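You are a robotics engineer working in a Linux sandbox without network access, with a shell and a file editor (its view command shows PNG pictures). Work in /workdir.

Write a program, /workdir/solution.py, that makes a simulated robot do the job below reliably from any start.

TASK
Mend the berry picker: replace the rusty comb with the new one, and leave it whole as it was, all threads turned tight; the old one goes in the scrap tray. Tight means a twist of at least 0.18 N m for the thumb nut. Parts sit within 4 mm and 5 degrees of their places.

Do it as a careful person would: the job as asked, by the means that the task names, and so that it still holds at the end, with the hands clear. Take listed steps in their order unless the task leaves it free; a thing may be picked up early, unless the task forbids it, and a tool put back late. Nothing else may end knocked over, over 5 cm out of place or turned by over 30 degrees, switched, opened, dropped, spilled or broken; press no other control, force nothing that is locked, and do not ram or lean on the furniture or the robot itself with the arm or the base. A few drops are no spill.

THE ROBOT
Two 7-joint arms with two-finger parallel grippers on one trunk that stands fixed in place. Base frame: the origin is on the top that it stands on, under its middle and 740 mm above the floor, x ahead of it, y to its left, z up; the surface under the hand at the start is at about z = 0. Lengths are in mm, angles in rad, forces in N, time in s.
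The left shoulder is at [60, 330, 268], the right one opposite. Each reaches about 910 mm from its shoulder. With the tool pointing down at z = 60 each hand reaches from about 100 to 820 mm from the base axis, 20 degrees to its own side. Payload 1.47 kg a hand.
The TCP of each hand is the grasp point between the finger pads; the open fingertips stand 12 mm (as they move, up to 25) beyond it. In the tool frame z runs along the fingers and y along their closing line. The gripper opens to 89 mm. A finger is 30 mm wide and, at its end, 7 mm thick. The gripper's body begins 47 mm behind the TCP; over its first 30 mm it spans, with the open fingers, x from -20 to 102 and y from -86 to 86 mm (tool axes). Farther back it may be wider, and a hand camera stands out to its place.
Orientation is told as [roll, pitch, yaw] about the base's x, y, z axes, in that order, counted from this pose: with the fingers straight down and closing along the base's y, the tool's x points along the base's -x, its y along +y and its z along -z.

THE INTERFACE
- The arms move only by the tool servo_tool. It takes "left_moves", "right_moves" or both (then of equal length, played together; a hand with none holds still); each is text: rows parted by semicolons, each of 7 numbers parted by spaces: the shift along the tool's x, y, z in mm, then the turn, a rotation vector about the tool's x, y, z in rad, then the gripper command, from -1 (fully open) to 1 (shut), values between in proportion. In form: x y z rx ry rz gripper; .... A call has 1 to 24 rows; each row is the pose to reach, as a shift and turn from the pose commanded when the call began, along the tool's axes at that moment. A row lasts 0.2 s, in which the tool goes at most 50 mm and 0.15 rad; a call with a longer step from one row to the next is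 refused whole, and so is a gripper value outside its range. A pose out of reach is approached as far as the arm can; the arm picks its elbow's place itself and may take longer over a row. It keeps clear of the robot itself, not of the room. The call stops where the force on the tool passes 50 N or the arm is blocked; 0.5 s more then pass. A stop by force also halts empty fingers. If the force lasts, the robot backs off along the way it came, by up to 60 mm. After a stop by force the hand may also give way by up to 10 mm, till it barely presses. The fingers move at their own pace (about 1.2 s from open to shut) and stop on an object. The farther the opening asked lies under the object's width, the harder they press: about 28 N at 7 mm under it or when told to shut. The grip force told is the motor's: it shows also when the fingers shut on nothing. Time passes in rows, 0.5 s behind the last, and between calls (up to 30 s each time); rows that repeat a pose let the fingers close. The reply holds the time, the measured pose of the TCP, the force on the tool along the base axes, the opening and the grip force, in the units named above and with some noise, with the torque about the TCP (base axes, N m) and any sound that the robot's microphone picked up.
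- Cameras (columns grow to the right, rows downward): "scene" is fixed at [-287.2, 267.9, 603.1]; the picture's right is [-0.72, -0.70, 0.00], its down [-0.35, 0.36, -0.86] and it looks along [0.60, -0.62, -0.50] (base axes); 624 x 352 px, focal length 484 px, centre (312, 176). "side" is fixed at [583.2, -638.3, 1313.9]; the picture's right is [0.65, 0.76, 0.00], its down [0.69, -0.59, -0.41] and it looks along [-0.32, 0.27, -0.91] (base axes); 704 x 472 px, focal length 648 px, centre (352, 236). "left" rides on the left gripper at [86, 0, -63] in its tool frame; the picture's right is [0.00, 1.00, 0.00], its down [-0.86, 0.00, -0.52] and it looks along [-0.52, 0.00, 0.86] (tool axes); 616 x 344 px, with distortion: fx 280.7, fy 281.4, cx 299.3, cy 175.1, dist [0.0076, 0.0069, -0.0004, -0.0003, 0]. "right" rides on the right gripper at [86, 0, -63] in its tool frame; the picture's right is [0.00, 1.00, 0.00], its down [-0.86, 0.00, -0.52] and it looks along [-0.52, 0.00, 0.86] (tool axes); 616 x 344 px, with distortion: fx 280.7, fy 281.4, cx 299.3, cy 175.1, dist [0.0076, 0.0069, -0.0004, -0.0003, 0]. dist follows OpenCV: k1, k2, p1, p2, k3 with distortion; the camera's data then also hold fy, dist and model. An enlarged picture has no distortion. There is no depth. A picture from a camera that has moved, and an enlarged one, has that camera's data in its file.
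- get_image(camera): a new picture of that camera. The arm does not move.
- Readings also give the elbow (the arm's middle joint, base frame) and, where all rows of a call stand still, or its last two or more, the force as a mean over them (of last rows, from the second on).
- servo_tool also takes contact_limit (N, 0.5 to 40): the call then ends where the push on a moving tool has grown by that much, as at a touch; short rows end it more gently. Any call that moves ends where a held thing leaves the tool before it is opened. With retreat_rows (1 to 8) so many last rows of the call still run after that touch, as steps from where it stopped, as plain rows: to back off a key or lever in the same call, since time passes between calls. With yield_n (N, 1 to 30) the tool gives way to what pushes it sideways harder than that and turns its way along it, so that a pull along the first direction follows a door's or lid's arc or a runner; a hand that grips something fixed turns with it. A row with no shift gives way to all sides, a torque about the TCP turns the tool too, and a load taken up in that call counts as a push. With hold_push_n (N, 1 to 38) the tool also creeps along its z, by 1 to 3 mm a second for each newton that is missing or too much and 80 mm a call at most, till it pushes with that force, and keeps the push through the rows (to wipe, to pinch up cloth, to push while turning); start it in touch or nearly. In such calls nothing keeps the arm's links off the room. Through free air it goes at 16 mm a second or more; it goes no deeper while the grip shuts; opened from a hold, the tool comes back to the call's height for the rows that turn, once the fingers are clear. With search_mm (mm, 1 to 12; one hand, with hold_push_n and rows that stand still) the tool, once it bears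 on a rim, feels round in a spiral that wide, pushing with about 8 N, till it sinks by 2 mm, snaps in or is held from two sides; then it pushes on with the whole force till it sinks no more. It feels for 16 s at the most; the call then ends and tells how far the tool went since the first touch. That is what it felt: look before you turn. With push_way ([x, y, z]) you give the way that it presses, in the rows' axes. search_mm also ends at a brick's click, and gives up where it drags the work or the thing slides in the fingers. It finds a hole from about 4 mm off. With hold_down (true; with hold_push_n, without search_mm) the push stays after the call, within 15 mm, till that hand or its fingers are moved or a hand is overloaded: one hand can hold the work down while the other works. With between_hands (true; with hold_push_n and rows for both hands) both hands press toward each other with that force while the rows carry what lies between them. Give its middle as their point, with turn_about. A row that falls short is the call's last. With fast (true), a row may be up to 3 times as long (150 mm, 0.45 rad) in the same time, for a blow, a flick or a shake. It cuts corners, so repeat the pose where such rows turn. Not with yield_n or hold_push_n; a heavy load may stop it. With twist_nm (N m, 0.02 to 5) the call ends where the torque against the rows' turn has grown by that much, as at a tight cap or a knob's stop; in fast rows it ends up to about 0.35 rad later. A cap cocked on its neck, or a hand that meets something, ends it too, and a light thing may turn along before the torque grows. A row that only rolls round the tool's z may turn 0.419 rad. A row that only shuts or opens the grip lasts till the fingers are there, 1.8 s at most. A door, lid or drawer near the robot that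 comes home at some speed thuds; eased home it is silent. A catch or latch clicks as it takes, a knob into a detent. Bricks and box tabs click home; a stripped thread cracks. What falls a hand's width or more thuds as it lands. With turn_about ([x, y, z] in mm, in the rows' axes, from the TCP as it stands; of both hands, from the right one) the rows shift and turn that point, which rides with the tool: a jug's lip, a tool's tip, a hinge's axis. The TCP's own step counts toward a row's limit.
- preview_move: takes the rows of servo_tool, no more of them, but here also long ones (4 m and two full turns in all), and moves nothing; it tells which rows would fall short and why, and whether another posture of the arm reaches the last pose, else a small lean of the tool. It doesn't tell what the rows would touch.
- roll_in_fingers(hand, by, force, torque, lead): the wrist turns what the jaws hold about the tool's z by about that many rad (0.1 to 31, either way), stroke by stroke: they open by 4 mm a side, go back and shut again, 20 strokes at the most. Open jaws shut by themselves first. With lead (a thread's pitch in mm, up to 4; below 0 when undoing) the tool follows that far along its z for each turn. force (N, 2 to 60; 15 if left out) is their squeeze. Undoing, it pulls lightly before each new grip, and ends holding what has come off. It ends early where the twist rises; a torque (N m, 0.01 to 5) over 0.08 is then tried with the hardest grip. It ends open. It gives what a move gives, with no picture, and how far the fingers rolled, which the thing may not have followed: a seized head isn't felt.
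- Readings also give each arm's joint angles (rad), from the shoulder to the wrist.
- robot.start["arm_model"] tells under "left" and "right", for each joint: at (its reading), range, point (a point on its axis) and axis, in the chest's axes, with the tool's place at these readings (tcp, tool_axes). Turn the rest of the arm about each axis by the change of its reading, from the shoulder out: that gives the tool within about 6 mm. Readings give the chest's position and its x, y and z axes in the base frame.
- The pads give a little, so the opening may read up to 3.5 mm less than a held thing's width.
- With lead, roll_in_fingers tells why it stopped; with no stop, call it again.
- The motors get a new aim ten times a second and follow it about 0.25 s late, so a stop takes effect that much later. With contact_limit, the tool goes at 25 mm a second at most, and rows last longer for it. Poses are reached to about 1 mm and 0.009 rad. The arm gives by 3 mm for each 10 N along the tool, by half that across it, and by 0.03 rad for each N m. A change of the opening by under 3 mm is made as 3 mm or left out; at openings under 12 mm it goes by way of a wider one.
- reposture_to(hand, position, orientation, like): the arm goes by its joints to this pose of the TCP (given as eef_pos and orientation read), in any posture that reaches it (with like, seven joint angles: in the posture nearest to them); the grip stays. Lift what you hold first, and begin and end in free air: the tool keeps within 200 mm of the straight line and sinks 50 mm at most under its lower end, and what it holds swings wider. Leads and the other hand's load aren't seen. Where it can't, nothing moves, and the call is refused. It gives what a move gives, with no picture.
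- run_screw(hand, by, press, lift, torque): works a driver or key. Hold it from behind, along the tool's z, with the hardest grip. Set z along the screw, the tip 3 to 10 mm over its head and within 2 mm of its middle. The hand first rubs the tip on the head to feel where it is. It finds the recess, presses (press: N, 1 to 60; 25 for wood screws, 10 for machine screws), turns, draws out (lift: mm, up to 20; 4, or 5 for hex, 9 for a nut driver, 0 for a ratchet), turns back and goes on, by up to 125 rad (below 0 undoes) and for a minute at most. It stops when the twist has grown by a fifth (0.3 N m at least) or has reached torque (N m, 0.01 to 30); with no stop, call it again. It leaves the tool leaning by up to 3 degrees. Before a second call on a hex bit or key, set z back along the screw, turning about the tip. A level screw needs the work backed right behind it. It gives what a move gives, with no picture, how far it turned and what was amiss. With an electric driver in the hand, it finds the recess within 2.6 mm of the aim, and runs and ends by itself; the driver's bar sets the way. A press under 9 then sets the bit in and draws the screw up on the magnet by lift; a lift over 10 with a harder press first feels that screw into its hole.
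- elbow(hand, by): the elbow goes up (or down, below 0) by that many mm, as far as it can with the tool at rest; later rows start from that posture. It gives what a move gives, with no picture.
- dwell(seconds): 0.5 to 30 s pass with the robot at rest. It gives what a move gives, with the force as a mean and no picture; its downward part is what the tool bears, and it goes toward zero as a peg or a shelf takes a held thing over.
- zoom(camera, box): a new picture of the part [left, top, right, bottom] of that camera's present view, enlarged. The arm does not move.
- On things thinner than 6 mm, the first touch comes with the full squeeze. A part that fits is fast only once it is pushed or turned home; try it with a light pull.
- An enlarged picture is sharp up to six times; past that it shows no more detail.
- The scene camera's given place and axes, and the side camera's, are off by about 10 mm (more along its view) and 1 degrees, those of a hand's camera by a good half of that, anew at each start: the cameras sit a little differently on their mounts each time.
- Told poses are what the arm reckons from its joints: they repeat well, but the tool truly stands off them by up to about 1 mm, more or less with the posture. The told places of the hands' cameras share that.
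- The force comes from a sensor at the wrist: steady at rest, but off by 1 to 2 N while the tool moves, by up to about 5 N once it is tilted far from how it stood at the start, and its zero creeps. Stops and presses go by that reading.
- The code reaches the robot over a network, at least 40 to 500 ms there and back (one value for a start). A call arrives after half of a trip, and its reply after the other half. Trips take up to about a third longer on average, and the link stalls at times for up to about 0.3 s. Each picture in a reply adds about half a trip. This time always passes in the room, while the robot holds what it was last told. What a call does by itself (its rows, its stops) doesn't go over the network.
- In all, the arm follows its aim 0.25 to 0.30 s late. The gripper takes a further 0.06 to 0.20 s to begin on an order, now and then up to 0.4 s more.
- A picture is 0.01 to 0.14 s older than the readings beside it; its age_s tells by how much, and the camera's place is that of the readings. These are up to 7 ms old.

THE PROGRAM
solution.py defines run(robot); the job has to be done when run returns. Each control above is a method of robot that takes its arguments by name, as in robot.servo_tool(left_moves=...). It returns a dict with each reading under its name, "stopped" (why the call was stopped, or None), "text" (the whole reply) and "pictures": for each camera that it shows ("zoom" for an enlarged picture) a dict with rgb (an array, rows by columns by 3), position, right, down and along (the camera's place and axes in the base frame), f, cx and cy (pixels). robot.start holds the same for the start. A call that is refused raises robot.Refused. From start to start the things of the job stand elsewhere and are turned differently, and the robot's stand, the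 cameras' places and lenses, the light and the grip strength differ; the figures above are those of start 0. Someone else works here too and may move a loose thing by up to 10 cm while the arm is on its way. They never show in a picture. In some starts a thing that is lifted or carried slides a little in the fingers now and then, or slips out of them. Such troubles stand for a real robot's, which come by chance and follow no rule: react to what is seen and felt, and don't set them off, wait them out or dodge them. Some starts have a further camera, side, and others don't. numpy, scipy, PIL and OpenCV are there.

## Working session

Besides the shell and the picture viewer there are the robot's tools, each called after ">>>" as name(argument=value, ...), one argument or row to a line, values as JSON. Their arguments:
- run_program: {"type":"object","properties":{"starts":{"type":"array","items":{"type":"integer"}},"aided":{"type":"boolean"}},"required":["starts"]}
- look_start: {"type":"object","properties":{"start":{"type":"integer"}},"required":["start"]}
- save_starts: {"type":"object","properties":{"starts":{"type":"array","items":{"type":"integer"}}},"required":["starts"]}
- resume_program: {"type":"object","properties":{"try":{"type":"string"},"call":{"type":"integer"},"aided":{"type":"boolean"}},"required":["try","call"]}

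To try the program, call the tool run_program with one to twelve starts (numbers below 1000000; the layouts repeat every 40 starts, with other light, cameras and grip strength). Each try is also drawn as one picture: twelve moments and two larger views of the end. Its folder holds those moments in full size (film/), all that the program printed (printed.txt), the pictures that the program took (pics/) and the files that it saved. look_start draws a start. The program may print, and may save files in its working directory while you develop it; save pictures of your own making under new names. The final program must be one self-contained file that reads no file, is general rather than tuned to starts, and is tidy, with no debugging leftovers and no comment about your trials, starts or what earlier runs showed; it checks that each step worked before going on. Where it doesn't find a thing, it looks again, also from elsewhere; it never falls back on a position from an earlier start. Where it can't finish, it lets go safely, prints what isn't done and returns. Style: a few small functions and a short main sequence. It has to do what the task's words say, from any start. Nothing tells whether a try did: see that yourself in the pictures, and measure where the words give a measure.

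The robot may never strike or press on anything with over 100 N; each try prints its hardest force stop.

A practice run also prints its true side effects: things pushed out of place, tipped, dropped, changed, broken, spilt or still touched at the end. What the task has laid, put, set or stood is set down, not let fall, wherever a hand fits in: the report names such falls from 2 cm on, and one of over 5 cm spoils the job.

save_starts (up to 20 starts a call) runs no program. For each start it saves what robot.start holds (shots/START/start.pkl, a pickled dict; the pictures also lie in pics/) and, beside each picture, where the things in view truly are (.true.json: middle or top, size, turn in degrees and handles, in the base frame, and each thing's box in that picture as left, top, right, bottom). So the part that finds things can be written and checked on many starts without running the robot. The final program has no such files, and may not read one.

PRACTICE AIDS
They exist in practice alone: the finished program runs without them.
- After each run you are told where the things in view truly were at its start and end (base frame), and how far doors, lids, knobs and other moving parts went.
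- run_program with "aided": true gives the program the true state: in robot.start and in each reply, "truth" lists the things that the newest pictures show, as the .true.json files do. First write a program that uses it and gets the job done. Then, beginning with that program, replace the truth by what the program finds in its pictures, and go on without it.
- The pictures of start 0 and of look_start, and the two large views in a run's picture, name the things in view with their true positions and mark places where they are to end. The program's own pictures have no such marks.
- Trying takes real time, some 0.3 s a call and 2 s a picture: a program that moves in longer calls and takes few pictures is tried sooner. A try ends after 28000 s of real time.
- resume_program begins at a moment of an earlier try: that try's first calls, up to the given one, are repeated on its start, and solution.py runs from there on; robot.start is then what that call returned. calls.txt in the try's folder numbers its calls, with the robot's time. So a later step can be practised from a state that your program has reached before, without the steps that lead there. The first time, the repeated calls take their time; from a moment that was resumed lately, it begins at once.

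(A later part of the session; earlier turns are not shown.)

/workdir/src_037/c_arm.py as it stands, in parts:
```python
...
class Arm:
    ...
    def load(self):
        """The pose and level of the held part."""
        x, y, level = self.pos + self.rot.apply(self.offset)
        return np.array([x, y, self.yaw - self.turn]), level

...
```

```bash
cd /workdir; for s in 100 103; do echo == $s; grep -v "holes\|exact\|spin\|preview\|fix " runs/038_start$s/log.txt | grep -v "TRUE [prbns]" | awk '$1>75' | cut -c1-200 | head -120; done
```

```text
== 100
  76  226.1      TRUE thumb nut (219.0, 204.0, 98.0) -49.0 0
  77  227.4      TRUE thumb nut (219.0, 204.0, 98.0) -50.0 0
  78  228.5      TRUE thumb nut (219.0, 204.0, 101.0) -50.0 0
  79  229.9      TRUE thumb nut (219.0, 204.0, 100.0) -50.0 0
  79  229.9   pull -0.3 [220.2, 204.7, 120.3] [0.002, 0.004, -2.208] F[0.1, -0.5, -0.3] T[0.08, 0.02, -0.01] w28.1 g27.8 
  80  231.7      TRUE thumb nut (219.0, 203.0, 110.0) -50.0 0
  80  231.7   feel 130.5 True [220.1, 204.1, 129.7] [0.002, 0.004, -2.208] F[0.3, -0.3, -0.3] T[0.06, 0.04, -0.01] w28.1 g27.5 
  81  233.0      TRUE thumb nut (219.0, 203.0, 169.0) -50.0 0
  84  235.7   in hand thumb nut [[-0.77, -0.2, -0.0]] [219.4, 204.1, 189.5] [0.002, 0.004, -2.208] F[0.0, -0.5, -0.3] T[0.08, 0.01, -0.01] w28.1 g28.1 
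  84  235.7   lane [ 465. -267.] 77.88452991448302
  85  241.5      TRUE thumb nut (467.0, -267.0, 170.0) -13.0 1
  88  244.2   in hand thumb nut [[0.5, 0.25, -0.0]] [467.0, -265.7, 190.2] [0.0, -0.007, -1.569] F[-0.3, -0.5, -0.4] T[0.09, -0.03, -0.01] w28.1 g27.6 
  89  250.4      TRUE thumb nut (467.0, -266.0, 76.0) -13.0 1
  90  254.3      TRUE thumb nut (467.0, -266.0, 18.0) -13.0 1
  90  254.3   feel 38.0 True [466.9, -264.9, 37.7] [0.0, -0.007, -1.569] F[0.0, -0.6, 0.0] T[0.09, 0.0, 0.0] w28.1 g28.4 
  91  257.7      TRUE thumb nut (467.0, -266.0, 9.0) -13.0 1
  91  257.7   stop right [467.3, -264.6, 28.6] [0.0, -0.007, -1.569] F[-0.3, -0.5, 0.6] T[0.09, -0.01, 0.0] w28.1 g28.4 stopped in row 13 (right hand): the force on the tool changed by as much as was 
  92  259.0   feel 22.0 False [467.2, -264.6, 28.6] [0.0, -0.007, -1.569] F[-0.2, -0.4, 0.3] T[0.1, -0.02, 0.0] w28.1 g27.8 
  93  260.6      TRUE thumb nut (467.0, -266.0, 9.0) -13.0 0
  95  263.7   feel 190.0 True [464.6, -267.9, 189.8] [-0.002, 0.0, -1.571] F[0.0, -0.5, -0.2] T[0.09, 0.0, -0.01] w37.1 g0.0 
  99  272.2   feel 78.0 True [467.4, -264.6, 78.0] [0.003, 0.007, -1.569] F[-0.1, -0.6, -0.1] T[0.11, -0.01, 0.0] w37.1 g0.0 
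 101  273.5   rise thumb nut 0.0 1.5
 109  289.2   feel 27.0 True [467.2, -279.9, 27.7] [-0.002, 1.056, -1.571] F[0.3, -0.1, 0.1] T[0.01, 0.05, 0.03] w48.0 g0.1 
 110  291.3      TRUE thumb nut (467.0, -266.0, 9.0) -14.0 0
 110  291.3   tip [467.2, -279.9, 27.9] [0.0, 1.056, -1.569] F[0.3, -0.1, 0.0] T[0.02, 0.04, 0.03] w28.1 g27.7 
 111  292.6      TRUE thumb nut (467.0, -266.0, 38.0) -14.0 0
 112  295.9      TRUE thumb nut (468.0, -266.0, 38.0) 0.0 91
 113  297.2      TRUE thumb nut (467.0, -266.0, 38.0) 0.0 91
 114  301.6      TRUE thumb nut (468.0, -266.0, 16.0) 0.0 91
 114  301.6   stop right [467.9, -246.5, 29.2] [0.002, -0.529, -1.574] F[-0.1, -1.1, 0.2] T[0.16, 0.0, 0.01] w28.1 g27.8 stopped in row 18 (right hand): the force on the tool changed by as much as was
 115  303.0   feel 21.2 False [467.9, -246.5, 29.2] [0.002, -0.529, -1.574] F[0.1, -0.8, 0.1] T[0.15, 0.03, -0.01] w28.1 g27.6 
 116  304.7      TRUE thumb nut (467.0, -266.0, 13.0) -1.0 90
 116  304.7   tip [467.9, -246.5, 29.2] [0.002, -0.529, -1.574] F[0.1, -0.8, -0.1] T[0.12, 0.01, 0.0] w48.0 g0.1 
 122  317.7   feel 27.0 True [467.6, -279.7, 27.1] [-0.01, 1.045, -1.581] F[0.6, 0.0, 0.0] T[0.01, 0.08, 0.07] w48.0 g0.0 
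 123  319.8   tip [467.6, -279.7, 27.2] [-0.009, 1.044, -1.58] F[0.5, 0.0, 0.0] T[0.01, 0.06, 0.06] w26.9 g28.3 
 124  321.1      TRUE thumb nut (467.0, -266.0, 44.0) -1.0 90
 125  324.5      TRUE thumb nut (467.0, -260.0, 38.0) 23.0 179
 127  326.9      TRUE thumb nut (468.0, -260.0, 38.0) 23.0 179
 129  329.4      TRUE thumb nut (466.0, -260.0, 37.0) 23.0 179
 131  334.9      TRUE thumb nut (467.0, -261.0, 15.0) 23.0 179
 131  334.9   stop right [466.8, -247.1, 29.5] [0.0, -0.513, -1.571] F[0.1, -1.3, 0.6] T[0.18, 0.04, -0.01] w26.9 g28.0 stopped in row 17 (right hand): the force on the tool changed by as much as was 
 132  336.4   feel 21.2 False [466.7, -247.1, 29.5] [0.002, -0.513, -1.571] F[0.1, -1.2, 0.3] T[0.15, 0.03, 0.0] w26.9 g27.9 
 133  338.1      TRUE thumb nut (465.0, -260.0, 9.0) 23.0 180
 133  338.1   tip [466.7, -247.1, 29.4] [0.002, -0.513, -1.571] F[0.1, -1.2, 0.2] T[0.19, 0.01, -0.01] w48.0 g0.0 
 135  341.0 == flipped once
 140  346.4   way thumb nut 1.26 0
 143  355.8   feel 190.0 True [469.3, -265.9, 188.6] [0.0, 0.002, 1.887] F[-0.4, -0.4, -0.3] T[0.07, -0.04, -0.02] w48.0 g0.1 
 147  364.2   feel 78.0 True [465.6, -259.1, 78.4] [0.004, -0.005, 1.887] F[0.0, 0.0, -0.2] T[0.01, 0.0, 0.0] w48.0 g0.0 
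 149  365.5   rise thumb nut 0.0 -1.75
 158  379.3   feel 28.0 True [465.7, -261.1, 27.8] [0.004, -0.005, 1.886] F[-0.3, -0.3, -0.1] T[0.07, -0.04, 0.0] w43.3 g0.0 
 159  381.2   grasp thumb nut [465.7, -261.1, 27.9] [0.004, -0.005, 1.886] F[-0.1, -0.3, 0.1] T[0.07, -0.01, 0.0] w28.9 g28.1 
 160  383.3      TRUE thumb nut (466.0, -260.0, 171.0) 23.0 180
 163  385.9   in hand thumb nut [[-1.39, -0.58, 0.0]] [466.0, -260.6, 190.0] [0.004, -0.005, 1.886] F[-0.1, -0.1, -0.3] T[0.03, -0.02, -0.01] w28.9 g28.2 
 164  392.3      TRUE thumb nut (267.0, 113.0, 169.0) 157.0 180
 165  394.2      TRUE thumb nut (220.0, 204.0, 169.0) -175.0 180
 168  396.9   in hand thumb nut [[0.63, 0.37, 0.0]] [220.0, 204.9, 189.0] [0.004, -0.002, -1.572] F[0.1, -0.1, -0.3] T[0.02, 0.01, -0.01] w28.9 g27.7 
 169  398.7      TRUE thumb nut (219.0, 204.0, 114.0) -175.0 180
 170  399.7      TRUE thumb nut (219.0, 204.0, 109.0) -175.0 180
 172  402.1      TRUE thumb nut (220.0, 204.0, 109.0) -175.0 179
 173  403.5      TRUE thumb nut (220.0, 204.0, 108.0) -175.0 179
 176  408.6      TRUE thumb nut (220.0, 204.0, 100.0) -175.0 180
 176  408.6   feel 119.5 True [219.7, 204.5, 119.7] [0.001, 0.004, -1.573] F[-0.4, -0.1, -0.4] T[0.03, -0.06, 0.0] w28.9 g27.7 
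 177  410.9      TRUE thumb nut (220.0, 204.0, 93.0) -175.0 179
 177  410.9   feel 112.0 True [219.7, 204.6, 112.5] [0.001, 0.004, -1.573] F[-0.1, -0.3, -0.4] T[0.06, -0.02, 0.01] w28.9 g28.6 
 177  410.9   over -5.505365829556553
 178  412.6   feel 127.0 True [220.1, 204.8, 127.5] [0.001, 0.006, -1.573] F[0.0, -0.1, -0.5] T[0.03, 0.0, 0.0] w28.9 g27.8 
 179  414.1      TRUE thumb nut (220.0, 204.0, 171.0) -175.0 180
 182  416.8   in hand thumb nut [[0.13, 0.25, 0.0]] [219.8, 205.0, 190.6] [0.002, 0.0, -1.572] F[-0.1, -0.3, -0.9] T[0.06, -0.03, -0.01] w28.9 g27.7 
 182  416.8   lane [ 465. -267.] 77.88452991448302
 183  422.4      TRUE thumb nut (465.0, -267.0, 171.0) -175.0 179
 184  423.7      TRUE thumb nut (465.0, -266.0, 171.0) -175.0 180
 186  425.1   in hand thumb nut [[0.25, 0.37, -0.0]] [464.5, -265.7, 190.2] [-0.005, -0.005, -1.571] F[-0.2, -0.3, -0.6] T[0.06, -0.01, -0.01] w28.9 g28.1 
 187  431.2      TRUE thumb nut (466.0, -266.0, 77.0) -175.0 180
 188  435.1      TRUE thumb nut (466.0, -266.0, 19.0) -175.0 180
 188  435.1   feel 38.0 True [465.7, -265.7, 38.0] [0.0, 0.0, -1.571] F[-0.1, -0.5, -0.6] T[0.09, -0.02, 0.0] w28.9 g27.9 
 189  438.6      TRUE thumb nut (467.0, -266.0, 9.0) -175.0 180
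 189  438.6   stop right [466.6, -265.5, 28.0] [0.0, 0.002, -1.571] F[-0.4, -0.4, -0.1] T[0.04, -0.07, 0.0] w28.9 g27.9 stopped in row 13 (right hand): the force on the tool changed by as much as was 
 190  439.9   feel 22.0 False [466.5, -265.3, 28.0] [0.0, 0.0, -1.571] F[-0.5, -0.5, -0.3] T[0.06, -0.08, -0.01] w28.9 g28.3 
 193  444.5   feel 190.0 True [464.6, -266.7, 189.7] [0.0, 0.002, -1.571] F[-0.1, -0.2, -0.5] T[0.04, -0.02, 0.0] w36.7 g0.1 
 197  453.1   feel 78.0 True [466.8, -266.0, 78.2] [0.0, 0.0, -1.571] F[-0.4, -0.3, -0.5] T[0.06, -0.05, 0.0] w36.7 g0.1 
 199  454.4   rise thumb nut 0.0 0.75
 207  470.3   feel 27.0 True [466.9, -280.1, 27.4] [-0.007, 1.047, -1.576] F[0.2, -0.1, -0.4] T[0.06, 0.04, 0.0] w47.6 g0.1 
 208  472.2   tip [466.9, -280.1, 27.4] [-0.007, 1.047, -1.576] F[0.1, 0.0, -0.2] T[0.03, 0.03, 0.0] w28.9 g27.7 
 209  473.5      TRUE thumb nut (466.0, -266.0, 38.0) -175.0 180
 210  476.7      TRUE thumb nut (467.0, -265.0, 37.0) -180.0 90
 214  484.6      TRUE thumb nut (467.0, -266.0, 15.0) -180.0 90
 214  484.6   stop right [467.2, -246.9, 29.3] [-0.002, -0.525, -1.572] F[-0.2, -1.2, 0.1] T[0.14, -0.01, 0.01] w28.9 g28.2 stopped in row 17 (right hand): the force on the tool changed by as much as 
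 215  486.0   feel 21.2 False [467.2, -246.9, 29.3] [-0.002, -0.525, -1.572] F[-0.2, -1.1, -0.3] T[0.11, -0.03, 0.02] w28.9 g28.1 
 216  487.6      TRUE thumb nut (470.0, -266.0, 13.0) -179.0 90
 216  487.6   tip [467.2, -247.0, 29.2] [-0.002, -0.525, -1.572] F[-0.1, -1.0, -0.5] T[0.11, -0.01, 0.01] w48.0 g0.1 
 220  498.2   feel 27.0 True [466.7, -279.5, 27.5] [0.002, 1.044, -1.565] F[0.2, 0.2, -0.4] T[0.05, 0.04, 0.03] w48.0 g0.0 
 221  500.0      TRUE thumb nut (467.0, -265.0, 14.0) -179.0 90
 221  500.0   tip [466.7, -279.6, 27.6] [0.001, 1.044, -1.564] F[0.2, 0.0, -0.3] T[0.03, 0.03, 0.01] w26.9 g27.7 
 222  501.5      TRUE thumb nut (466.0, -265.0, 43.0) -179.0 90
 223  504.8      TRUE thumb nut (467.0, -261.0, 37.0) 158.0 1
 224  506.1      TRUE thumb nut (467.0, -260.0, 37.0) 158.0 1
 225  510.6      TRUE thumb nut (467.0, -261.0, 15.0) 158.0 1
 225  510.6   stop right [466.7, -246.7, 29.4] [0.0, -0.522, -1.569] F[-0.3, -1.0, -0.2] T[0.12, -0.02, 0.02] w26.9 g27.7 stopped in row 18 (right hand): the force on the tool changed by as much as wa
 226  511.9   feel 21.2 False [466.7, -246.7, 29.4] [0.0, -0.522, -1.569] F[-0.3, -1.1, -0.3] T[0.15, -0.01, 0.01] w26.9 g27.5 
 227  513.6      TRUE thumb nut (466.0, -262.0, 9.0) 163.0 0
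 227  513.6   tip [466.7, -246.7, 29.4] [0.0, -0.522, -1.569] F[-0.2, -1.1, -0.6] T[0.13, -0.02, 0.01] w48.0 g0.1 
 229  516.6   TROUBLE the nut was upside down, so the thread did not take it [466.5, -246.1, 189.9] [0.0, 0.002, -1.576] F[0.0, -0.8, -1.1] T[0.14, 0.02, 0.01] w48.0 g0.1 
 235  526.4   on studs thumb nut [(0.97, [-0.52, 93.33, 4.19]), (0.93, [-126.52, 150.33, 2.62]), (0.88, [-129.52, -119.67, 3.66]), (0.88, [-135.52, -176.67, 3.66])]
 240  532.5   way thumb nut 1.88 0
 243  542.9   feel 190.0 True [466.1, -266.0, 191.8] [-0.005, 0.0, 1.882] F[-0.3, -0.6, -0.5] T[0.11, -0.03, 0.0] w48.4 g0.1 
 247  551.3   feel 78.0 True [466.2, -261.4, 77.7] [-0.005, 0.002, 1.882] F[-0.3, -0.5, -0.4] T[0.09, -0.05, 0.0] w48.4 g0.1 
 249  552.6   rise thumb nut 0.0 -2.0
 256  563.9   feel 28.0 True [466.7, -261.6, 28.0] [-0.002, 0.0, 1.883] F[-0.4, -0.6, -0.2] T[0.12, -0.06, 0.01] w43.3 g0.2 
 257  565.8      TRUE thumb nut (467.0, -262.0, 9.0) 163.0 0
 257  565.8   grasp thumb nut [466.6, -261.7, 28.0] [-0.002, 0.0, 1.883] F[-0.4, -0.6, -0.3] T[0.11, -0.05, 0.01] w28.5 g28.0 
 258  567.9      TRUE thumb nut (466.0, -262.0, 171.0) 163.0 0
 261  570.5   in hand thumb nut [[-0.09, -0.95, 0.0]] [466.0, -261.5, 190.0] [-0.002, 0.0, 1.883] F[0.0, -0.5, -1.0] T[0.09, 0.0, 0.0] w28.5 g27.9 
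 262  576.7      TRUE thumb nut (269.0, 113.0, 170.0) -62.0 0
 263  578.6      TRUE thumb nut (221.0, 204.0, 171.0) -35.0 0
 264  579.9      TRUE thumb nut (221.0, 204.0, 170.0) -35.0 0
 266  581.3   in hand thumb nut [[0.25, 0.75, 0.0]] [221.1, 203.6, 189.9] [0.002, 0.0, -1.574] F[-0.1, -0.6, -0.7] T[0.12, -0.02, 0.0] w28.5 g27.9 
 267  583.1      TRUE thumb nut (219.0, 204.0, 115.0) -34.0 0
 268  584.1      TRUE thumb nut (219.0, 204.0, 108.0) -34.0 0
 270  586.5      TRUE thumb nut (220.0, 203.0, 109.0) -34.0 0
 272  589.0      TRUE thumb nut (219.0, 204.0, 109.0) -35.0 0
== 103
  76  217.4      TRUE thumb nut (219.0, 204.0, 98.0) 0.0 0
  79  221.1      TRUE thumb nut (219.0, 204.0, 101.0) 0.0 0
  80  222.4      TRUE thumb nut (219.0, 204.0, 100.0) 0.0 0
  80  222.4   pull -1.0 [219.8, 204.0, 121.0] [-0.002, -0.004, -2.206] F[-0.8, 0.0, -1.1] T[0.01, -0.11, 0.01] w28.3 g27.6 
  81  224.2      TRUE thumb nut (219.0, 204.0, 111.0) 0.0 0
  81  224.2   feel 130.5 True [219.5, 204.0, 131.1] [-0.003, -0.004, -2.206] F[-0.5, -0.1, -0.7] T[0.03, -0.08, 0.0] w28.3 g27.5 
  82  225.4      TRUE thumb nut (219.0, 204.0, 169.0) 0.0 0
  85  227.8   in hand thumb nut [[0.88, -0.49, -0.0]] [219.4, 204.0, 189.9] [-0.003, -0.004, -2.206] F[-1.1, -0.2, -0.6] T[0.04, -0.16, 0.01] w28.3 g28.0 
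  85  227.8   lane [ 435. -288.] 52.355908171776235
  86  233.3      TRUE thumb nut (438.0, -288.0, 169.0) 36.0 0
  89  235.8   in hand thumb nut [[0.75, 0.25, 0.0]] [437.6, -288.2, 189.9] [0.002, 0.002, -1.571] F[-0.5, -0.2, -1.0] T[0.04, -0.07, 0.01] w28.3 g28.2 
  90  241.7      TRUE thumb nut (438.0, -288.0, 73.0) 36.0 0
  91  245.2      TRUE thumb nut (438.0, -288.0, 17.0) 36.0 0
  91  245.2   feel 37.9 True [437.9, -287.8, 38.0] [0.002, 0.0, -1.571] F[-0.3, -0.3, -0.5] T[0.05, -0.04, 0.02] w28.3 g27.9 
  92  248.2      TRUE thumb nut (438.0, -287.0, 9.0) 36.0 0
  92  248.2   stop right [438.0, -287.4, 29.3] [0.002, 0.0, -1.571] F[-0.8, 0.1, -0.2] T[-0.01, -0.06, 0.01] w28.3 g27.5 stopped in row 11 (right hand): the force on the tool changed by as much as was
  93  249.5      TRUE thumb nut (439.0, -287.0, 9.0) 36.0 0
  93  249.5   feel 21.9 False [438.1, -287.3, 29.3] [0.002, 0.0, -1.571] F[-0.7, 0.1, -0.6] T[-0.01, -0.08, 0.01] w28.3 g27.8 
  96  253.9   feel 190.0 True [434.9, -288.8, 190.0] [0.002, 0.0, -1.571] F[-0.4, -0.4, -0.5] T[0.06, -0.06, 0.02] w37.7 g0.0 
 100  261.8   feel 78.0 True [436.6, -287.4, 77.9] [0.0, 0.0, -1.571] F[-0.3, -0.1, -0.6] T[0.04, -0.04, 0.01] w37.7 g0.1 
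 102  263.0   rise thumb nut 0.0 0.0
 110  277.4   feel 27.0 True [438.2, -302.1, 27.4] [-0.01, 1.044, -1.583] F[-0.6, 0.2, -1.0] T[0.11, -0.05, -0.05] w48.5 g0.1 
 111  279.1   tip [438.2, -302.2, 27.4] [-0.009, 1.044, -1.583] F[-0.6, 0.4, -1.0] T[0.09, -0.05, -0.05] w28.3 g27.8 
 112  280.2      TRUE thumb nut (438.0, -287.0, 39.0) 36.0 0
 113  283.4      TRUE thumb nut (439.0, -289.0, 37.0) -1.0 90
 114  284.6      TRUE thumb nut (438.0, -288.0, 37.0) 0.0 90
 115  285.5      TRUE thumb nut (438.0, -287.0, 37.0) 0.0 90
 117  291.0      TRUE thumb nut (439.0, -286.0, 15.0) 0.0 90
 117  291.0   stop right [438.0, -267.9, 28.9] [0.003, -0.527, -1.574] F[-0.7, 0.0, -0.1] T[0.0, -0.11, 0.07] w28.3 g27.6 stopped in row 18 (right hand): the force on the tool changed by as much as wa
 118  292.2   feel 21.2 False [437.9, -268.0, 28.9] [0.003, -0.527, -1.574] F[-0.6, 0.0, -0.4] T[0.0, -0.1, 0.06] w28.3 g28.1 
 119  294.0      TRUE thumb nut (435.0, -286.0, 13.0) -1.0 90
 119  294.0   tip [437.6, -267.9, 28.9] [0.003, -0.527, -1.574] F[-0.8, -0.3, -0.8] T[-0.02, -0.1, 0.06] w48.5 g0.0 
 123  304.1   feel 27.0 True [437.6, -302.3, 26.8] [-0.008, 1.051, -1.576] F[-0.5, -0.3, -0.6] T[0.09, -0.04, -0.04] w48.5 g0.0 
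 124  305.9      TRUE thumb nut (438.0, -286.0, 13.0) 0.0 90
 124  305.9   tip [437.6, -302.3, 26.8] [-0.008, 1.051, -1.576] F[-0.8, -0.4, -0.2] T[0.08, -0.05, -0.05] w26.9 g27.7 
 125  307.0      TRUE thumb nut (438.0, -286.0, 43.0) 0.0 90
 126  310.1      TRUE thumb nut (438.0, -282.0, 35.0) -23.0 179
 127  311.4      TRUE thumb nut (437.0, -282.0, 36.0) -23.0 179
 128  312.3      TRUE thumb nut (438.0, -281.0, 36.0) -23.0 179
 129  313.5      TRUE thumb nut (438.0, -282.0, 36.0) -23.0 179
 130  317.7      TRUE thumb nut (438.0, -281.0, 14.0) -23.0 180
 130  317.7   stop right [437.7, -267.7, 29.1] [0.0, -0.527, -1.571] F[-0.7, -0.4, -0.1] T[0.07, -0.1, 0.06] w26.9 g27.8 stopped in row 17 (right hand): the force on the tool changed by as much as was
 131  319.0   feel 21.2 False [437.7, -267.9, 29.1] [0.0, -0.527, -1.571] F[-0.5, -0.6, -0.2] T[0.08, -0.09, 0.06] w26.9 g27.7 
 132  320.5      TRUE thumb nut (437.0, -282.0, 9.0) -25.0 180
 132  320.5   tip [437.7, -267.9, 29.1] [0.0, -0.527, -1.571] F[-0.8, -0.7, -0.6] T[0.06, -0.1, 0.06] w48.0 g0.1 
 134  323.2 == flipped once
 139  328.4   way thumb nut 1.26 0
 142  337.0   feel 190.0 True [437.9, -288.0, 190.6] [0.002, 0.0, 1.885] F[-0.9, -0.4, -0.7] T[0.05, -0.14, 0.02] w48.0 g0.1 
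 146  344.9      TRUE thumb nut (491.0, -285.0, 9.0) -23.0 180
 146  344.9   feel 78.0 True [435.3, -282.1, 77.4] [0.003, 0.002, 1.887] F[-0.8, 0.0, -1.1] T[0.01, -0.13, 0.03] w48.0 g0.0 
 153  352.9   lookout thumb nut [(0.96, [519.0, -288.0, 1.05], 0.0), (0.95, [249.0, -456.0, 3.67], 0.0), (0.94, [486.0, -150.0, 0.52], 0.0), (0.9, [222.0, 39.0, 3.14], 0.0)]
 154  352.9   way thumb nut 0.0 0
 156  359.7   feel 190.0 True [519.8, -287.7, 190.4] [0.002, -0.007, 1.049] F[-0.9, -0.2, -0.6] T[0.04, -0.14, 0.01] w48.5 g0.1 
 160  367.3   stop right [518.5, -287.6, 92.4] [0.0, 0.002, 1.047] F[-1.7, -0.2, 1.2] T[0.01, -0.13, 0.01] w48.5 g0.0 stopped in row 22 (right hand): the force on the tool changed by as much as was as
 161  368.6   feel 78.0 False [518.5, -287.6, 92.5] [0.002, 0.002, 1.049] F[-1.0, 0.3, 0.3] T[0.01, -0.11, 0.02] w48.5 g0.1 
 163  370.1   way thumb nut 5.65 0
 165  375.4   feel 190.0 True [248.1, -454.5, 189.4] [0.002, 0.005, 3.033] F[-1.0, -0.5, -0.9] T[0.07, -0.15, 0.02] w48.5 g0.1 
 169  377.9   way thumb nut 5.03 0
 171  384.2   feel 190.0 True [486.1, -150.0, 190.0] [-0.005, -0.003, -0.733] F[-0.7, -0.9, -1.1] T[0.11, -0.11, 0.02] w48.5 g0.0 
 174  386.8   lookout thumb nut [(0.95, [516.0, -288.0, 1.05], 25.0), (0.95, [264.0, -447.0, 3.67], 25.0), (0.95, [276.0, -435.0, 3.67], 50.0), (0.94, [486.0, -159.0, 0.52], 25.0)]
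 177  386.8   way thumb nut 3.77 0
 180  394.0   feel 190.0 True [515.9, -288.2, 189.7] [0.0, 0.008, -1.466] F[-0.9, -0.1, -0.8] T[0.01, -0.13, 0.02] w48.5 g0.0 
 184  396.5   way thumb nut 5.65 0
 187  402.9   feel 190.0 True [264.0, -447.1, 190.1] [0.002, 0.0, 3.04] F[-0.3, -0.2, -0.8] T[0.03, -0.04, 0.01] w48.5 g0.0 
 191  405.5   way thumb nut -5.24 0
 194  411.9   feel 190.0 True [276.2, -435.2, 190.7] [0.002, 0.0, -1.573] F[-1.0, -0.1, -1.0] T[0.02, -0.15, 0.02] w48.5 g0.1 
 198  414.4   way thumb nut 5.03 0
 201  420.3   feel 190.0 True [485.6, -158.9, 189.5] [-0.005, 0.0, -0.731] F[-1.2, -0.3, -0.8] T[0.05, -0.18, 0.02] w48.5 g0.0 
 208  429.9   lookout thumb nut [(0.96, [516.0, -285.0, 5.76], 0.0), (0.86, [219.0, 39.0, 3.14], 0.0), (0.86, [171.0, 0.0, 1.57], 0.0), (0.86, [480.0, 132.0, 4.19], 0.0)]
 209  429.9   way thumb nut 1.88 0
 211  436.4   feel 190.0 True [516.0, -286.4, 190.1] [-0.003, 0.006, 1.354] F[-1.4, 0.3, -1.2] T[-0.04, -0.21, 0.02] w48.5 g0.0 
 215  444.1   stop right [519.2, -286.8, 92.1] [0.002, 0.002, 1.365] F[-2.4, -0.7, 1.0] T[0.05, -0.21, 0.0] w48.5 g0.0 stopped in row 22 (right hand): the force on the tool changed by as much as was a
 216  445.3   feel 78.0 False [518.8, -286.6, 92.5] [0.004, 0.002, 1.365] F[-2.0, 0.2, 0.2] T[0.06, -0.18, 0.03] w48.5 g0.0 
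 221  453.3   lookout thumb nut [(0.96, [516.0, -288.0, 0.52], 0.0), (0.94, [111.0, -507.0, 3.67], 0.0), (0.91, [495.0, -150.0, 0.52], 0.0), (0.89, [171.0, -3.0, 1.57], 0.0)]
 222  453.3   way thumb nut 0.63 0
 224  460.0   feel 190.0 True [516.5, -288.4, 190.2] [-0.003, 0.0, 1.156] F[-1.1, 0.0, -0.9] T[-0.01, -0.17, 0.01] w48.5 g0.1 
 228  467.7   stop right [519.5, -286.1, 92.2] [-0.004, 0.0, 1.154] F[-2.0, 0.0, 0.9] T[-0.01, -0.17, 0.01] w48.5 g0.2 stopped in row 23 (right hand): the force on the tool changed by as much as was a
 229  468.9   feel 78.0 False [519.7, -286.1, 92.5] [-0.004, 0.0, 1.154] F[-1.9, 0.3, 0.8] T[0.03, -0.17, 0.03] w48.5 g0.1 
 231  470.5   way thumb nut 0.0 0
 233  476.8   feel 190.0 True [109.8, -506.3, 189.0] [-0.004, 0.005, -2.614] F[-1.1, 0.2, -0.5] T[-0.03, -0.15, 0.01] w48.5 g0.0 
 237  479.3   way thumb nut 5.03 0
 239  485.7   feel 190.0 True [496.6, -150.9, 190.3] [-0.005, 0.0, -0.735] F[-0.9, -0.3, -0.7] T[0.04, -0.15, 0.02] w48.5 g0.2 
 246  495.6   lookout thumb nut [(0.97, [519.0, -285.0, 5.76], 0.0), (0.96, [177.0, 372.0, 2.62], 0.0), (0.95, [117.0, -210.0, 3.67], 0.0), (0.88, [114.0, 324.0, 1.57], 0.0)]
 276  508.0   lookout thumb nut [(0.97, [516.0, -288.0, 0.52], 0.0), (0.95, [480.0, -150.0, 0.52], 0.0), (0.91, [171.0, -3.0, 1.57], 0.0), (0.91, [114.0, -213.0, 2.62], 0.0)]
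 277  508.0   way thumb nut 3.77 0
 279  514.9   feel 190.0 True [479.6, -148.3, 191.6] [-0.004, 0.002, -1.986] F[-1.0, 0.0, -0.7] T[0.0, -0.15, 0.01] w48.5 g0.1 
 283  517.5   way thumb nut 2.51 0
 285  522.2   feel 190.0 True [172.0, -2.4, 190.1] [0.002, 0.002, -2.197] F[-1.2, 0.0, -1.0] T[0.01, -0.18, 0.03] w48.5 g0.1 
 305  534.2   lookout thumb nut [(0.96, [174.0, 330.0, 1.57], 0.0), (0.92, [108.0, -60.0, 3.67], 0.0), (0.92, [519.0, -288.0, 5.76], 0.0), (0.9, [126.0, 390.0, 3.14], 0.0)]
 319  534.2   way thumb nut 5.65 0
 321  543.0   feel 190.0 True [107.7, -61.3, 191.0] [-0.002, 0.0, 3.037] F[-1.3, -0.1, -0.8] T[0.0, -0.17, 0.01] w48.5 g0.0 
 328  552.7   lookout thumb nut [(0.97, [519.0, -288.0, 0.52], 0.0), (0.88, [129.0, -354.0, 3.14], 0.0), (0.85, [195.0, -606.0, 5.76], 0.0), (0.84, [225.0, -630.0, 0.52], 0.0)]
 331  557.7 Traceback (most recent call last):
  File "solution.py", line 1226, in run
    _run(_Spy(robot)); _after()
    ~~~~^^^^^^^^^^^^^
  File "solution.py", line 1244, in _run
    _persist(fit, arm, other, table, nut)
    ~~~~~~~~^^^^^^^^^^^^^^^^^^^^^^^^^^^^^
  File "solution.py", line 1072, in persist
    return step(arm, table, part)
  File "solution.py", line 1033, in fit
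    pick_up(arm, table, part)
    ~~~~~~~^^^^^^^^^^^^^^^^^^
  File "solution.py", line 717, in pick_up
    grasp(arm, part, *home_in(arm, table, part))
                      ~~~~~~~^^^^^^^^^^^^^^^^^^
  File "solution.py", line 703, in home_in
    for part.pose, part.level in guesses(arm, part):
                                 ~~~~~~~^^^^^^^^^^^
  File "solution.py", line 490, in guesses
    for view in lookouts(arm, part):
                ~~~~~~~~^^^^^^^^^^^
  File "solution.py", line 457, in lookouts
    yield arm.look_out(x, y)
          ~~~~~~~~~~~~^^^^^^
  File "solution.py", line 433, in look_out
    return self.look()
           ~~~~~~~~~^^
  File "solution.py", line 425, in look
```

```bash
cd /workdir && grep -n "TRUE" runs/038_start103/log.txt | awk '$2>140' | cut -c1-120 | head; sed -n '/^ 14[0-9] /,/^ 162 /p' runs/038_start103/log.txt | cut -c1-200; python3 - <<'E'
import pickle,cv2,numpy as np,glob
ims=[pickle.load(open(f'runs/038_start103/z{n:04d}.pkl','rb'))['pic']['rgb'] for n in (153,208)]
cv2.imwrite('dev/m.png',cv2.resize(np.vstack(ims)[...,::-1],None,fx=1.6,fy=1.6))
E
```

```text
173: 146  344.9      TRUE thumb nut (491.0, -285.0, 9.0) -23.0 180
 142  337.0   feel 190.0 True [437.9, -288.0, 190.6] [0.002, 0.0, 1.885] F[-0.9, -0.4, -0.7] T[0.05, -0.14, 0.02] w48.0 g0.1 
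 144  338.2   holes thumb nut 0.76 [[0.76, 0.18]] [[-2.38, 6.0]] 0.0
 146  344.9      TRUE thumb nut (491.0, -285.0, 9.0) -23.0 180
 146  344.9   feel 78.0 True [435.3, -282.1, 77.4] [0.003, 0.002, 1.887] F[-0.8, 0.0, -1.1] T[0.01, -0.13, 0.03] w48.0 g0.0 
 148  346.1   holes thumb nut 0.45 [[0.1, 0.09]] None None
 153  352.9   lookout thumb nut [(0.96, [519.0, -288.0, 1.05], 0.0), (0.95, [249.0, -456.0, 3.67], 0.0), (0.94, [486.0, -150.0, 0.52], 0.0), (0.9, [222.0, 39.0, 3.14], 0.0)]
 154  352.9   way thumb nut 0.0 0
 156  359.7   feel 190.0 True [519.8, -287.7, 190.4] [0.002, -0.007, 1.049] F[-0.9, -0.2, -0.6] T[0.04, -0.14, 0.01] w48.5 g0.1 
 158  360.9   holes thumb nut 0.70 [[0.7, 0.19]] [[-0.12, 1.0]] 0.0
 160  367.3   stop right [518.5, -287.6, 92.4] [0.0, 0.002, 1.047] F[-1.7, -0.2, 1.2] T[0.01, -0.13, 0.01] w48.5 g0.0 stopped in row 22 (right hand): the force on the tool changed by as much as was as
 161  368.6   feel 78.0 False [518.5, -287.6, 92.5] [0.002, 0.002, 1.049] F[-1.0, 0.3, 0.3] T[0.01, -0.11, 0.02] w48.5 g0.1 
 163  370.1   way thumb nut 5.65 0
 165  375.4   feel 190.0 True [248.1, -454.5, 189.4] [0.002, 0.005, 3.033] F[-1.0, -0.5, -0.9] T[0.07, -0.15, 0.02] w48.5 g0.1 
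 167  376.6   holes thumb nut 0.45 [[0.1, 0.1]] None None
 169  377.9   way thumb nut 5.03 0
 171  384.2   feel 190.0 True [486.1, -150.0, 190.0] [-0.005, -0.003, -0.733] F[-0.7, -0.9, -1.1] T[0.11, -0.11, 0.02] w48.5 g0.0 
 173  385.4   holes thumb nut 0.45 [[0.18, 0.18]] None None
 174  386.8   lookout thumb nut [(0.95, [516.0, -288.0, 1.05], 25.0), (0.95, [264.0, -447.0, 3.67], 25.0), (0.95, [276.0, -435.0, 3.67], 50.0), (0.94, [486.0, -159.0, 0.52], 25.0)]
 175  386.8   preview [ 516. -288.   53.] 1.05 10 right hand would fall short: row 7, 8, 9, 10 (row 7: joint 2, 7 at its end (1 is at the shoulder); short by 8.0 mm and 1.082 rad; another posture of t
 176  386.8   preview [ 516. -288.   53.] 1.68 9 right hand would fall short: row 7, 8, 9 (row 7: joint 7 at its end (1 is at the shoulder); short by 8.0 mm and 1.222 rad; another posture of the arm r
 177  386.8   way thumb nut 3.77 0
 180  394.0   feel 190.0 True [515.9, -288.2, 189.7] [0.0, 0.008, -1.466] F[-0.9, -0.1, -0.8] T[0.01, -0.13, 0.02] w48.5 g0.0 
 182  395.2   holes thumb nut 0.45 [[0.34, 0.2]] None None
 184  396.5   way thumb nut 5.65 0
 187  402.9   feel 190.0 True [264.0, -447.1, 190.1] [0.002, 0.0, 3.04] F[-0.3, -0.2, -0.8] T[0.03, -0.04, 0.01] w48.5 g0.0 
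 189  404.2   holes thumb nut 0.45 [[0.09, 0.09]] None None
 191  405.5   way thumb nut -5.24 0
 194  411.9   feel 190.0 True [276.2, -435.2, 190.7] [0.002, 0.0, -1.573] F[-1.0, -0.1, -1.0] T[0.02, -0.15, 0.02] w48.5 g0.1 
 196  413.1   holes thumb nut 0.45 [[0.1, 0.1]] None None
 198  414.4   way thumb nut 5.03 0
 201  420.3   feel 190.0 True [485.6, -158.9, 189.5] [-0.005, 0.0, -0.731] F[-1.2, -0.3, -0.8] T[0.05, -0.18, 0.02] w48.5 g0.0 
 203  421.5   holes thumb nut 0.45 [[0.19, 0.19]] None None
 208  429.9   lookout thumb nut [(0.96, [516.0, -285.0, 5.76], 0.0), (0.86, [219.0, 39.0, 3.14], 0.0), (0.86, [171.0, 0.0, 1.57], 0.0), (0.86, [480.0, 132.0, 4.19], 0.0)]
 209  429.9   way thumb nut 1.88 0
 211  436.4   feel 190.0 True [516.0, -286.4, 190.1] [-0.003, 0.006, 1.354] F[-1.4, 0.3, -1.2] T[-0.04, -0.21, 0.02] w48.5 g0.0 
 213  437.6   holes thumb nut 0.74 [[0.74, 0.2]] [[2.88, -1.75]] 0.0
 215  444.1   stop right [519.2, -286.8, 92.1] [0.002, 0.002, 1.365] F[-2.4, -0.7, 1.0] T[0.05, -0.21, 0.0] w48.5 g0.0 stopped in row 22 (right hand): the force on the tool changed by as much as was a
 216  445.3   feel 78.0 False [518.8, -286.6, 92.5] [0.004, 0.002, 1.365] F[-2.0, 0.2, 0.2] T[0.06, -0.18, 0.03] w48.5 g0.0 
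 221  453.3   lookout thumb nut [(0.96, [516.0, -288.0, 0.52], 0.0), (0.94, [111.0, -507.0, 3.67], 0.0), (0.91, [495.0, -150.0, 0.52], 0.0), (0.89, [171.0, -3.0, 1.57], 0.0)]
 222  453.3   way thumb nut 0.63 0
 224  460.0   feel 190.0 True [516.5, -288.4, 190.2] [-0.003, 0.0, 1.156] F[-1.1, 0.0, -0.9] T[-0.01, -0.17, 0.01] w48.5 g0.1 
 226  461.2   holes thumb nut 0.73 [[0.73, 0.19]] [[2.88, 1.25]] 0.0
 228  467.7   stop right [519.5, -286.1, 92.2] [-0.004, 0.0, 1.154] F[-2.0, 0.0, 0.9] T[-0.01, -0.17, 0.01] w48.5 g0.2 stopped in row 23 (right hand): the force on the tool changed by as much as was a
 229  468.9   feel 78.0 False [519.7, -286.1, 92.5] [-0.004, 0.0, 1.154] F[-1.9, 0.3, 0.8] T[0.03, -0.17, 0.03] w48.5 g0.1 
 231  470.5   way thumb nut 0.0 0
 233  476.8   feel 190.0 True [109.8, -506.3, 189.0] [-0.004, 0.005, -2.614] F[-1.1, 0.2, -0.5] T[-0.03, -0.15, 0.01] w48.5 g0.0 
 235  478.0   holes thumb nut 0.45 [[0.1, 0.1]] None None
 237  479.3   way thumb nut 5.03 0
 239  485.7   feel 190.0 True [496.6, -150.9, 190.3] [-0.005, 0.0, -0.735] F[-0.9, -0.3, -0.7] T[0.04, -0.15, 0.02] w48.5 g0.2 
 241  486.9   holes thumb nut 0.45 [[0.17, 0.16]] None None
 246  495.6   lookout thumb nut [(0.97, [519.0, -285.0, 5.76], 0.0), (0.96, [177.0, 372.0, 2.62], 0.0), (0.95, [117.0, -210.0, 3.67], 0.0), (0.88, [114.0, 324.0, 1.57], 0.0)]
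 247  495.6   preview [177. 372.  28.] 4.5 5 right hand would fall short: row 4, 5 (row 4: the arm would meet the other arm; short by 92.0 mm and 0.262 rad; no clear posture reaches the last pose from
 248  495.6   preview [177. 372.  28.] 5.13 6 right hand would fall short: row 5, 6 (row 5: the arm would meet the other arm; short by 89.0 mm and 0.367 rad; no clear posture reaches the last pose fro
 249  495.6   preview [177. 372.  28.] 3.87 4 right hand would fall short: row 3, 4 (row 3: the arm would meet the other arm; short by 25.0 mm and 0.035 rad; no clear posture reaches the last pose fro
 250  495.6   preview [177. 372.  28.] 3.25 4 right hand would fall short: row 3, 4 (row 3: the arm would meet the other arm; short by 41.0 mm and 0.035 rad; no clear posture reaches the last pose fro
 251  495.6   preview [177. 372.  28.] 5.76 7 right hand would fall short: row 6, 7 (row 6: the arm is stretched; short by 12.0 mm and 0.052 rad; no clear posture reaches the last pose from here)
 252  495.6   preview [177. 372.  28.] 6.39 8 right hand would fall short: row 6, 7, 8 (row 6: the arm would meet the other arm; short by 21.0 mm and 0.14 rad; no clear posture reaches the last pose f
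 253  495.6   preview [177. 372.  28.] 2.62 4 right hand would fall short: row 3, 4 (row 3: the arm would meet the other arm; short by 40.0 mm and 0.07 rad; no clear posture reaches the last pose from
 254  495.6   preview [177. 372.  28.] 7.02 9 right hand would fall short: row 7, 8, 9 (row 7: the arm would meet the other arm; short by 20.0 mm and 1.868 rad; no clear posture reaches the last pose 
 255  495.6   preview [177. 372.  28.] 8.27 5 right hand would fall short: row 4, 5 (row 4: the arm would meet the other arm; short by 59.0 mm and 0.175 rad; no clear posture reaches the last pose fro
 256  495.6   preview [177. 372.  28.] 4.75 5 right hand would fall short: row 4, 5 (row 4: the arm would meet the other arm; short by 94.0 mm and 0.314 rad; no clear posture reaches the last pose fro
 257  495.6   preview [177. 372.  28.] 4.25 5 right hand would fall short: row 4, 5 (row 4: the arm would meet the other arm; short by 85.0 mm and 0.192 rad; no clear posture reaches the last pose fro
 258  495.6   preview [177. 372.  28.] 4.88 6 right hand would fall short: row 5, 6 (row 5: the arm would meet the other arm; short by 93.0 mm and 0.332 rad; no clear posture reaches the last pose fro
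 259  495.6   preview [177. 372.  28.] 4.12 5 right hand would fall short: row 4, 5 (row 4: the arm would meet the other arm; short by 70.0 mm and 0.14 rad; no clear posture reaches the last pose from
 260  495.6   preview [ 117. -210.   28.] 8.69 4 right hand would fall short: row 3, 4 (row 3: the arm would meet the robot's body; short by 25.0 mm and 0.052 rad; no clear posture reaches the last po
 261  495.6   preview [ 117. -210.   28.] 9.32 4 right hand would fall short: row 3, 4 (row 3: the arm would meet the robot's body; short by 10.0 mm and 0.0 rad; no clear posture reaches the last pose
 262  495.6   preview [ 117. -210.   28.] 6.18 7 right hand would fall short: row 6, 7 (row 6: the arm would meet the robot's body; short by 20.0 mm and 0.192 rad; no clear posture reaches the last po
 263  495.6   preview [ 117. -210.   28.] 8.06 5 right hand would fall short: row 4, 5 (row 4: the arm would meet the robot's body; short by 10.0 mm and 0.035 rad; no clear posture reaches the last po
 264  495.6   preview [ 117. -210.   28.] 4.29 4 right hand would fall short: row 4 (row 4: joint 2, 4 at its end (1 is at the shoulder); short by 79.0 mm and 0.0 rad; another posture of the arm reach
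 265  495.6   preview [ 117. -210.   28.] 4.92 5 right hand would fall short: row 5 (row 5: joint 2, 4 at its end (1 is at the shoulder); short by 79.0 mm and 0.0 rad; another posture of the arm reach
 266  495.6   preview [ 117. -210.   28.] 3.67 4 right hand would fall short: row 4 (row 4: joint 2, 4 at its end (1 is at the shoulder); short by 79.0 mm and 0.0 rad; another posture of the arm reach
 267  495.6   preview [ 117. -210.   28.] 5.55 6 right hand would fall short: row 5, 6 (row 5: the arm would meet the robot's body; short by 23.0 mm and 0.175 rad; no clear posture reaches the last po
 268  495.6   preview [ 117. -210.   28.] 6.81 8 right hand would fall short: row 7, 8 (row 7: the arm would meet the robot's body; short by 21.0 mm and 2.601 rad; no clear posture reaches the last po
 269  495.6   preview [ 117. -210.   28.] 4.54 5 right hand would fall short: row 5 (row 5: joint 2, 4 at its end (1 is at the shoulder); short by 79.0 mm and 0.0 rad; another posture of the arm reach
 270  495.6   preview [ 117. -210.   28.] 4.67 5 right hand would fall short: row 5 (row 5: joint 2, 4 at its end (1 is at the shoulder); short by 79.0 mm and 0.0 rad; another posture of the arm reach
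 271  495.6   preview [ 117. -210.   28.] 8.44 4 right hand would fall short: row 4 (row 4: the arm would meet the robot's body; short by 108.0 mm and 0.0 rad; another posture of the arm reaches the l
 272  495.6   preview [ 117. -210.   28.] 8.31 4 right hand would fall short: row 4 (row 4: joint 4, 7 at its end (1 is at the shoulder); short by 82.0 mm and 0.0 rad; another posture of the arm reach
 276  508.0   lookout thumb nut [(0.97, [516.0, -288.0, 0.52], 0.0), (0.95, [480.0, -150.0, 0.52], 0.0), (0.91, [171.0, -3.0, 1.57], 0.0), (0.91, [114.0, -213.0, 2.62], 0.0)]
 277  508.0   way thumb nut 3.77 0
 279  514.9   feel 190.0 True [479.6, -148.3, 191.6] [-0.004, 0.002, -1.986] F[-1.0, 0.0, -0.7] T[0.0, -0.15, 0.01] w48.5 g0.1 
 281  516.1   holes thumb nut 0.45 [[0.24, 0.23]] None None
 283  517.5   way thumb nut 2.51 0
 285  522.2   feel 190.0 True [172.0, -2.4, 190.1] [0.002, 0.002, -2.197] F[-1.2, 0.0, -1.0] T[0.01, -0.18, 0.03] w48.5 g0.1 
 287  523.4   holes thumb nut 0.45 [[0.23, 0.22]] None None
 289  525.5   preview [ 114. -213.   28.] 4.5 3 right hand would fall short: row 3 (row 3: the arm would meet the robot's body; short by 110.0 mm and 0.0 rad; another posture of the arm reaches the la
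 290  525.5   preview [ 114. -213.   28.] 8.27 5 right hand would fall short: row 5 (row 5: joint 4, 7 at its end (1 is at the shoulder); short by 90.0 mm and 0.0 rad; another posture of the arm reach
 291  525.5   preview [ 114. -213.   28.] 3.25 3 right hand would fall short: row 3 (row 3: joint 2, 4 at its end (1 is at the shoulder); short by 83.0 mm and 0.0 rad; no clear posture reaches the las
 292  525.5   preview [ 114. -213.   28.] 2.62 4 right hand would fall short: row 3, 4 (row 3: the arm would meet the robot's body; short by 16.0 mm and 0.122 rad; no clear posture reaches the last po
 293  525.5   preview [ 114. -213.   28.] 6.39 6 right hand would fall short: row 6 (row 6: joint 2, 4 at its end (1 is at the shoulder); short by 83.0 mm and 0.0 rad; no clear posture reaches the las
 294  525.5   preview [ 114. -213.   28.] 3.87 3 right hand would fall short: row 3 (row 3: the arm would meet the robot's body; short by 111.0 mm and 0.0 rad; another posture of the arm reaches the l
 295  525.5   preview [ 114. -213.   28.] 5.13 4 right hand would fall short: row 4 (row 4: joint 2, 4 at its end (1 is at the shoulder); short by 83.0 mm and 0.0 rad; another posture of the arm reach
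 296  525.5   preview [ 114. -213.   28.] 5.76 5 right hand would fall short: row 4, 5 (row 4: the arm would meet the robot's body; short by 15.0 mm and 0.105 rad; no clear posture reaches the last po
 297  525.5   preview [ 114. -213.   28.] 7.02 7 right hand would fall short: row 6, 7 (row 6: the arm would meet the robot's body; short by 17.0 mm and 0.227 rad; no clear posture reaches the last po
 298  525.5   preview [ 114. -213.   28.] 2.37 5 right hand would fall short: row 5 (row 5: the arm would meet the robot's body; short by 147.0 mm and 0.0 rad; no clear posture reaches the last pose f
 299  525.5   preview [ 114. -213.   28.] 8.52 5 right hand would fall short: row 5 (row 5: the arm would meet the robot's body; short by 110.0 mm and 0.0 rad; another posture of the arm reaches the l
 300  525.5   preview [ 114. -213.   28.] 2.87 4 right hand would fall short: row 3, 4 (row 3: the arm would meet the robot's body; short by 17.0 mm and 0.105 rad; no clear posture reaches the last po
 301  525.5   preview [ 114. -213.   28.] 4.75 3 right hand would fall short: row 3 (row 3: the arm would meet the robot's body; short by 110.0 mm and 0.0 rad; another posture of the arm reaches the l
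 305  534.2   lookout thumb nut [(0.96, [174.0, 330.0, 1.57], 0.0), (0.92, [108.0, -60.0, 3.67], 0.0), (0.92, [519.0, -288.0, 5.76], 0.0), (0.9, [126.0, 390.0, 3.14], 0.0)]
 306  534.2   preview [174. 330.  28.] 4.71 5 right hand would fall short: row 4, 5 (row 4: the arm would meet the other arm; short by 68.0 mm and 0.349 rad; no clear posture reaches the last pose fro
 307  534.2   preview [174. 330.  28.] 4.08 4 right hand would fall short: row 3, 4 (row 3: the arm would meet the other arm; short by 52.0 mm and 0.175 rad; no clear posture reaches the last pose fro
 308  534.2   preview [174. 330.  28.] 5.34 6 right hand would fall short: row 5, 6 (row 5: the arm would meet the other arm; short by 52.0 mm and 0.367 rad; no clear posture reaches the last pose fro
 309  534.2   preview [174. 330.  28.] 3.46 3 right hand would fall short: row 2, 3 (row 2: the arm would meet the other arm; short by 28.0 mm and 0.035 rad; no clear posture reaches the last pose fro
 310  534.2   preview [174. 330.  28.] 7.23 9 right hand would fall short: row 7, 8, 9 (row 7: the arm would meet the other arm; short by 29.0 mm and 4.276 rad; no clear posture reaches the last pose 
 311  534.2   preview [174. 330.  28.] 5.97 7 right hand would fall short: row 6, 7 (row 6: the arm would meet the other arm; short by 54.0 mm and 0.489 rad; no clear posture reaches the last pose fro
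 312  534.2   preview [174. 330.  28.] 2.83 3 right hand would fall short: row 2, 3 (row 2: the arm would meet the other arm; short by 29.0 mm and 0.035 rad; no clear posture reaches the last pose fro
 313  534.2   preview [174. 330.  28.] 6.6 8 right hand would fall short: row 6, 7, 8 (row 6: the arm would meet the other arm; short by 20.0 mm and 0.227 rad; no clear posture reaches the last pose f
 314  534.2   preview [174. 330.  28.] 2.2 4 right hand would fall short: row 3, 4 (row 3: the arm would meet the other arm; short by 19.0 mm and 0.07 rad; no clear posture reaches the last pose from 
 315  534.2   preview [174. 330.  28.] 4.46 4 right hand would fall short: row 3, 4 (row 3: the arm would meet the other arm; short by 65.0 mm and 0.279 rad; no clear posture reaches the last pose fro
 316  534.2   preview [174. 330.  28.] 4.33 4 right hand would fall short: row 3, 4 (row 3: the arm would meet the other arm; short by 64.0 mm and 0.262 rad; no clear posture reaches the last pose fro
 317  534.2   preview [174. 330.  28.] 4.96 5 right hand would fall short: row 4, 5 (row 4: the arm would meet the other arm; short by 66.0 mm and 0.384 rad; no clear posture reaches the last pose fro
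 318  534.2   preview [174. 330.  28.] 5.09 5 right hand would fall short: row 4, 5 (row 4: the arm would meet the other arm; short by 66.0 mm and 0.419 rad; no clear posture reaches the last pose fro
 319  534.2   way thumb nut 5.65 0
 321  543.0   feel 190.0 True [107.7, -61.3, 191.0] [-0.002, 0.0, 3.037] F[-1.3, -0.1, -0.8] T[0.0, -0.17, 0.01] w48.5 g0.0 
 323  544.2   holes thumb nut 0.45 [[0.14, 0.13]] None None
 328  552.7   lookout thumb nut [(0.97, [519.0, -288.0, 0.52], 0.0), (0.88, [129.0, -354.0, 3.14], 0.0), (0.85, [195.0, -606.0, 5.76], 0.0), (0.84, [225.0, -630.0, 0.52], 0.0)]
 331  557.7 Traceback (most recent call last):
  File "solution.py", line 1226, in run
    _run(_Spy(robot)); _after()
    ~~~~^^^^^^^^^^^^^
  File "solution.py", line 1244, in _run
    _persist(fit, arm, other, table, nut)
    ~~~~~~~~^^^^^^^^^^^^^^^^^^^^^^^^^^^^^
  File "solution.py", line 1072, in persist
    return step(arm, table, part)
  File "solution.py", line 1033, in fit
    pick_up(arm, table, part)
    ~~~~~~~^^^^^^^^^^^^^^^^^^
  File "solution.py", line 717, in pick_up
    grasp(arm, part, *home_in(arm, table, part))
                      ~~~~~~~^^^^^^^^^^^^^^^^^^
  File "solution.py", line 703, in home_in
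    for part.pose, part.level in guesses(arm, part):
                                 ~~~~~~~^^^^^^^^^^^
  File "solution.py", line 490, in guesses
    for view in lookouts(arm, part):
                ~~~~~~~~^^^^^^^^^^^
  File "solution.py", line 457, in lookouts
    yield arm.look_out(x, y)
          ~~~~~~~~~~~~^^^^^^
  File "solution.py", line 433, in look_out
    return self.look()
           ~~~~~~~~~^^
  File "solution.py", line 425, in look
    self.take_stock()
    ~~~~~~~~~~~~~~~^^
  File "solution.py", line 314, in take_stock
    self.rest()
    ~~~~~~~~~^^
  File "solution.py", line 310, in rest
    self.reply = self.robot.dwell(seconds=0.5)
                 ~~~~~~~~~~~~~~~~^^^^^^^^^^^^^
  File "solution.py", line 1210, in call
    if _S['calls'] > _CAP: raise SystemError('cap')
                           ^^^^^^^^^^^^^^^^^^^^^^^^
SystemError: cap

 331  557.7 == end
```

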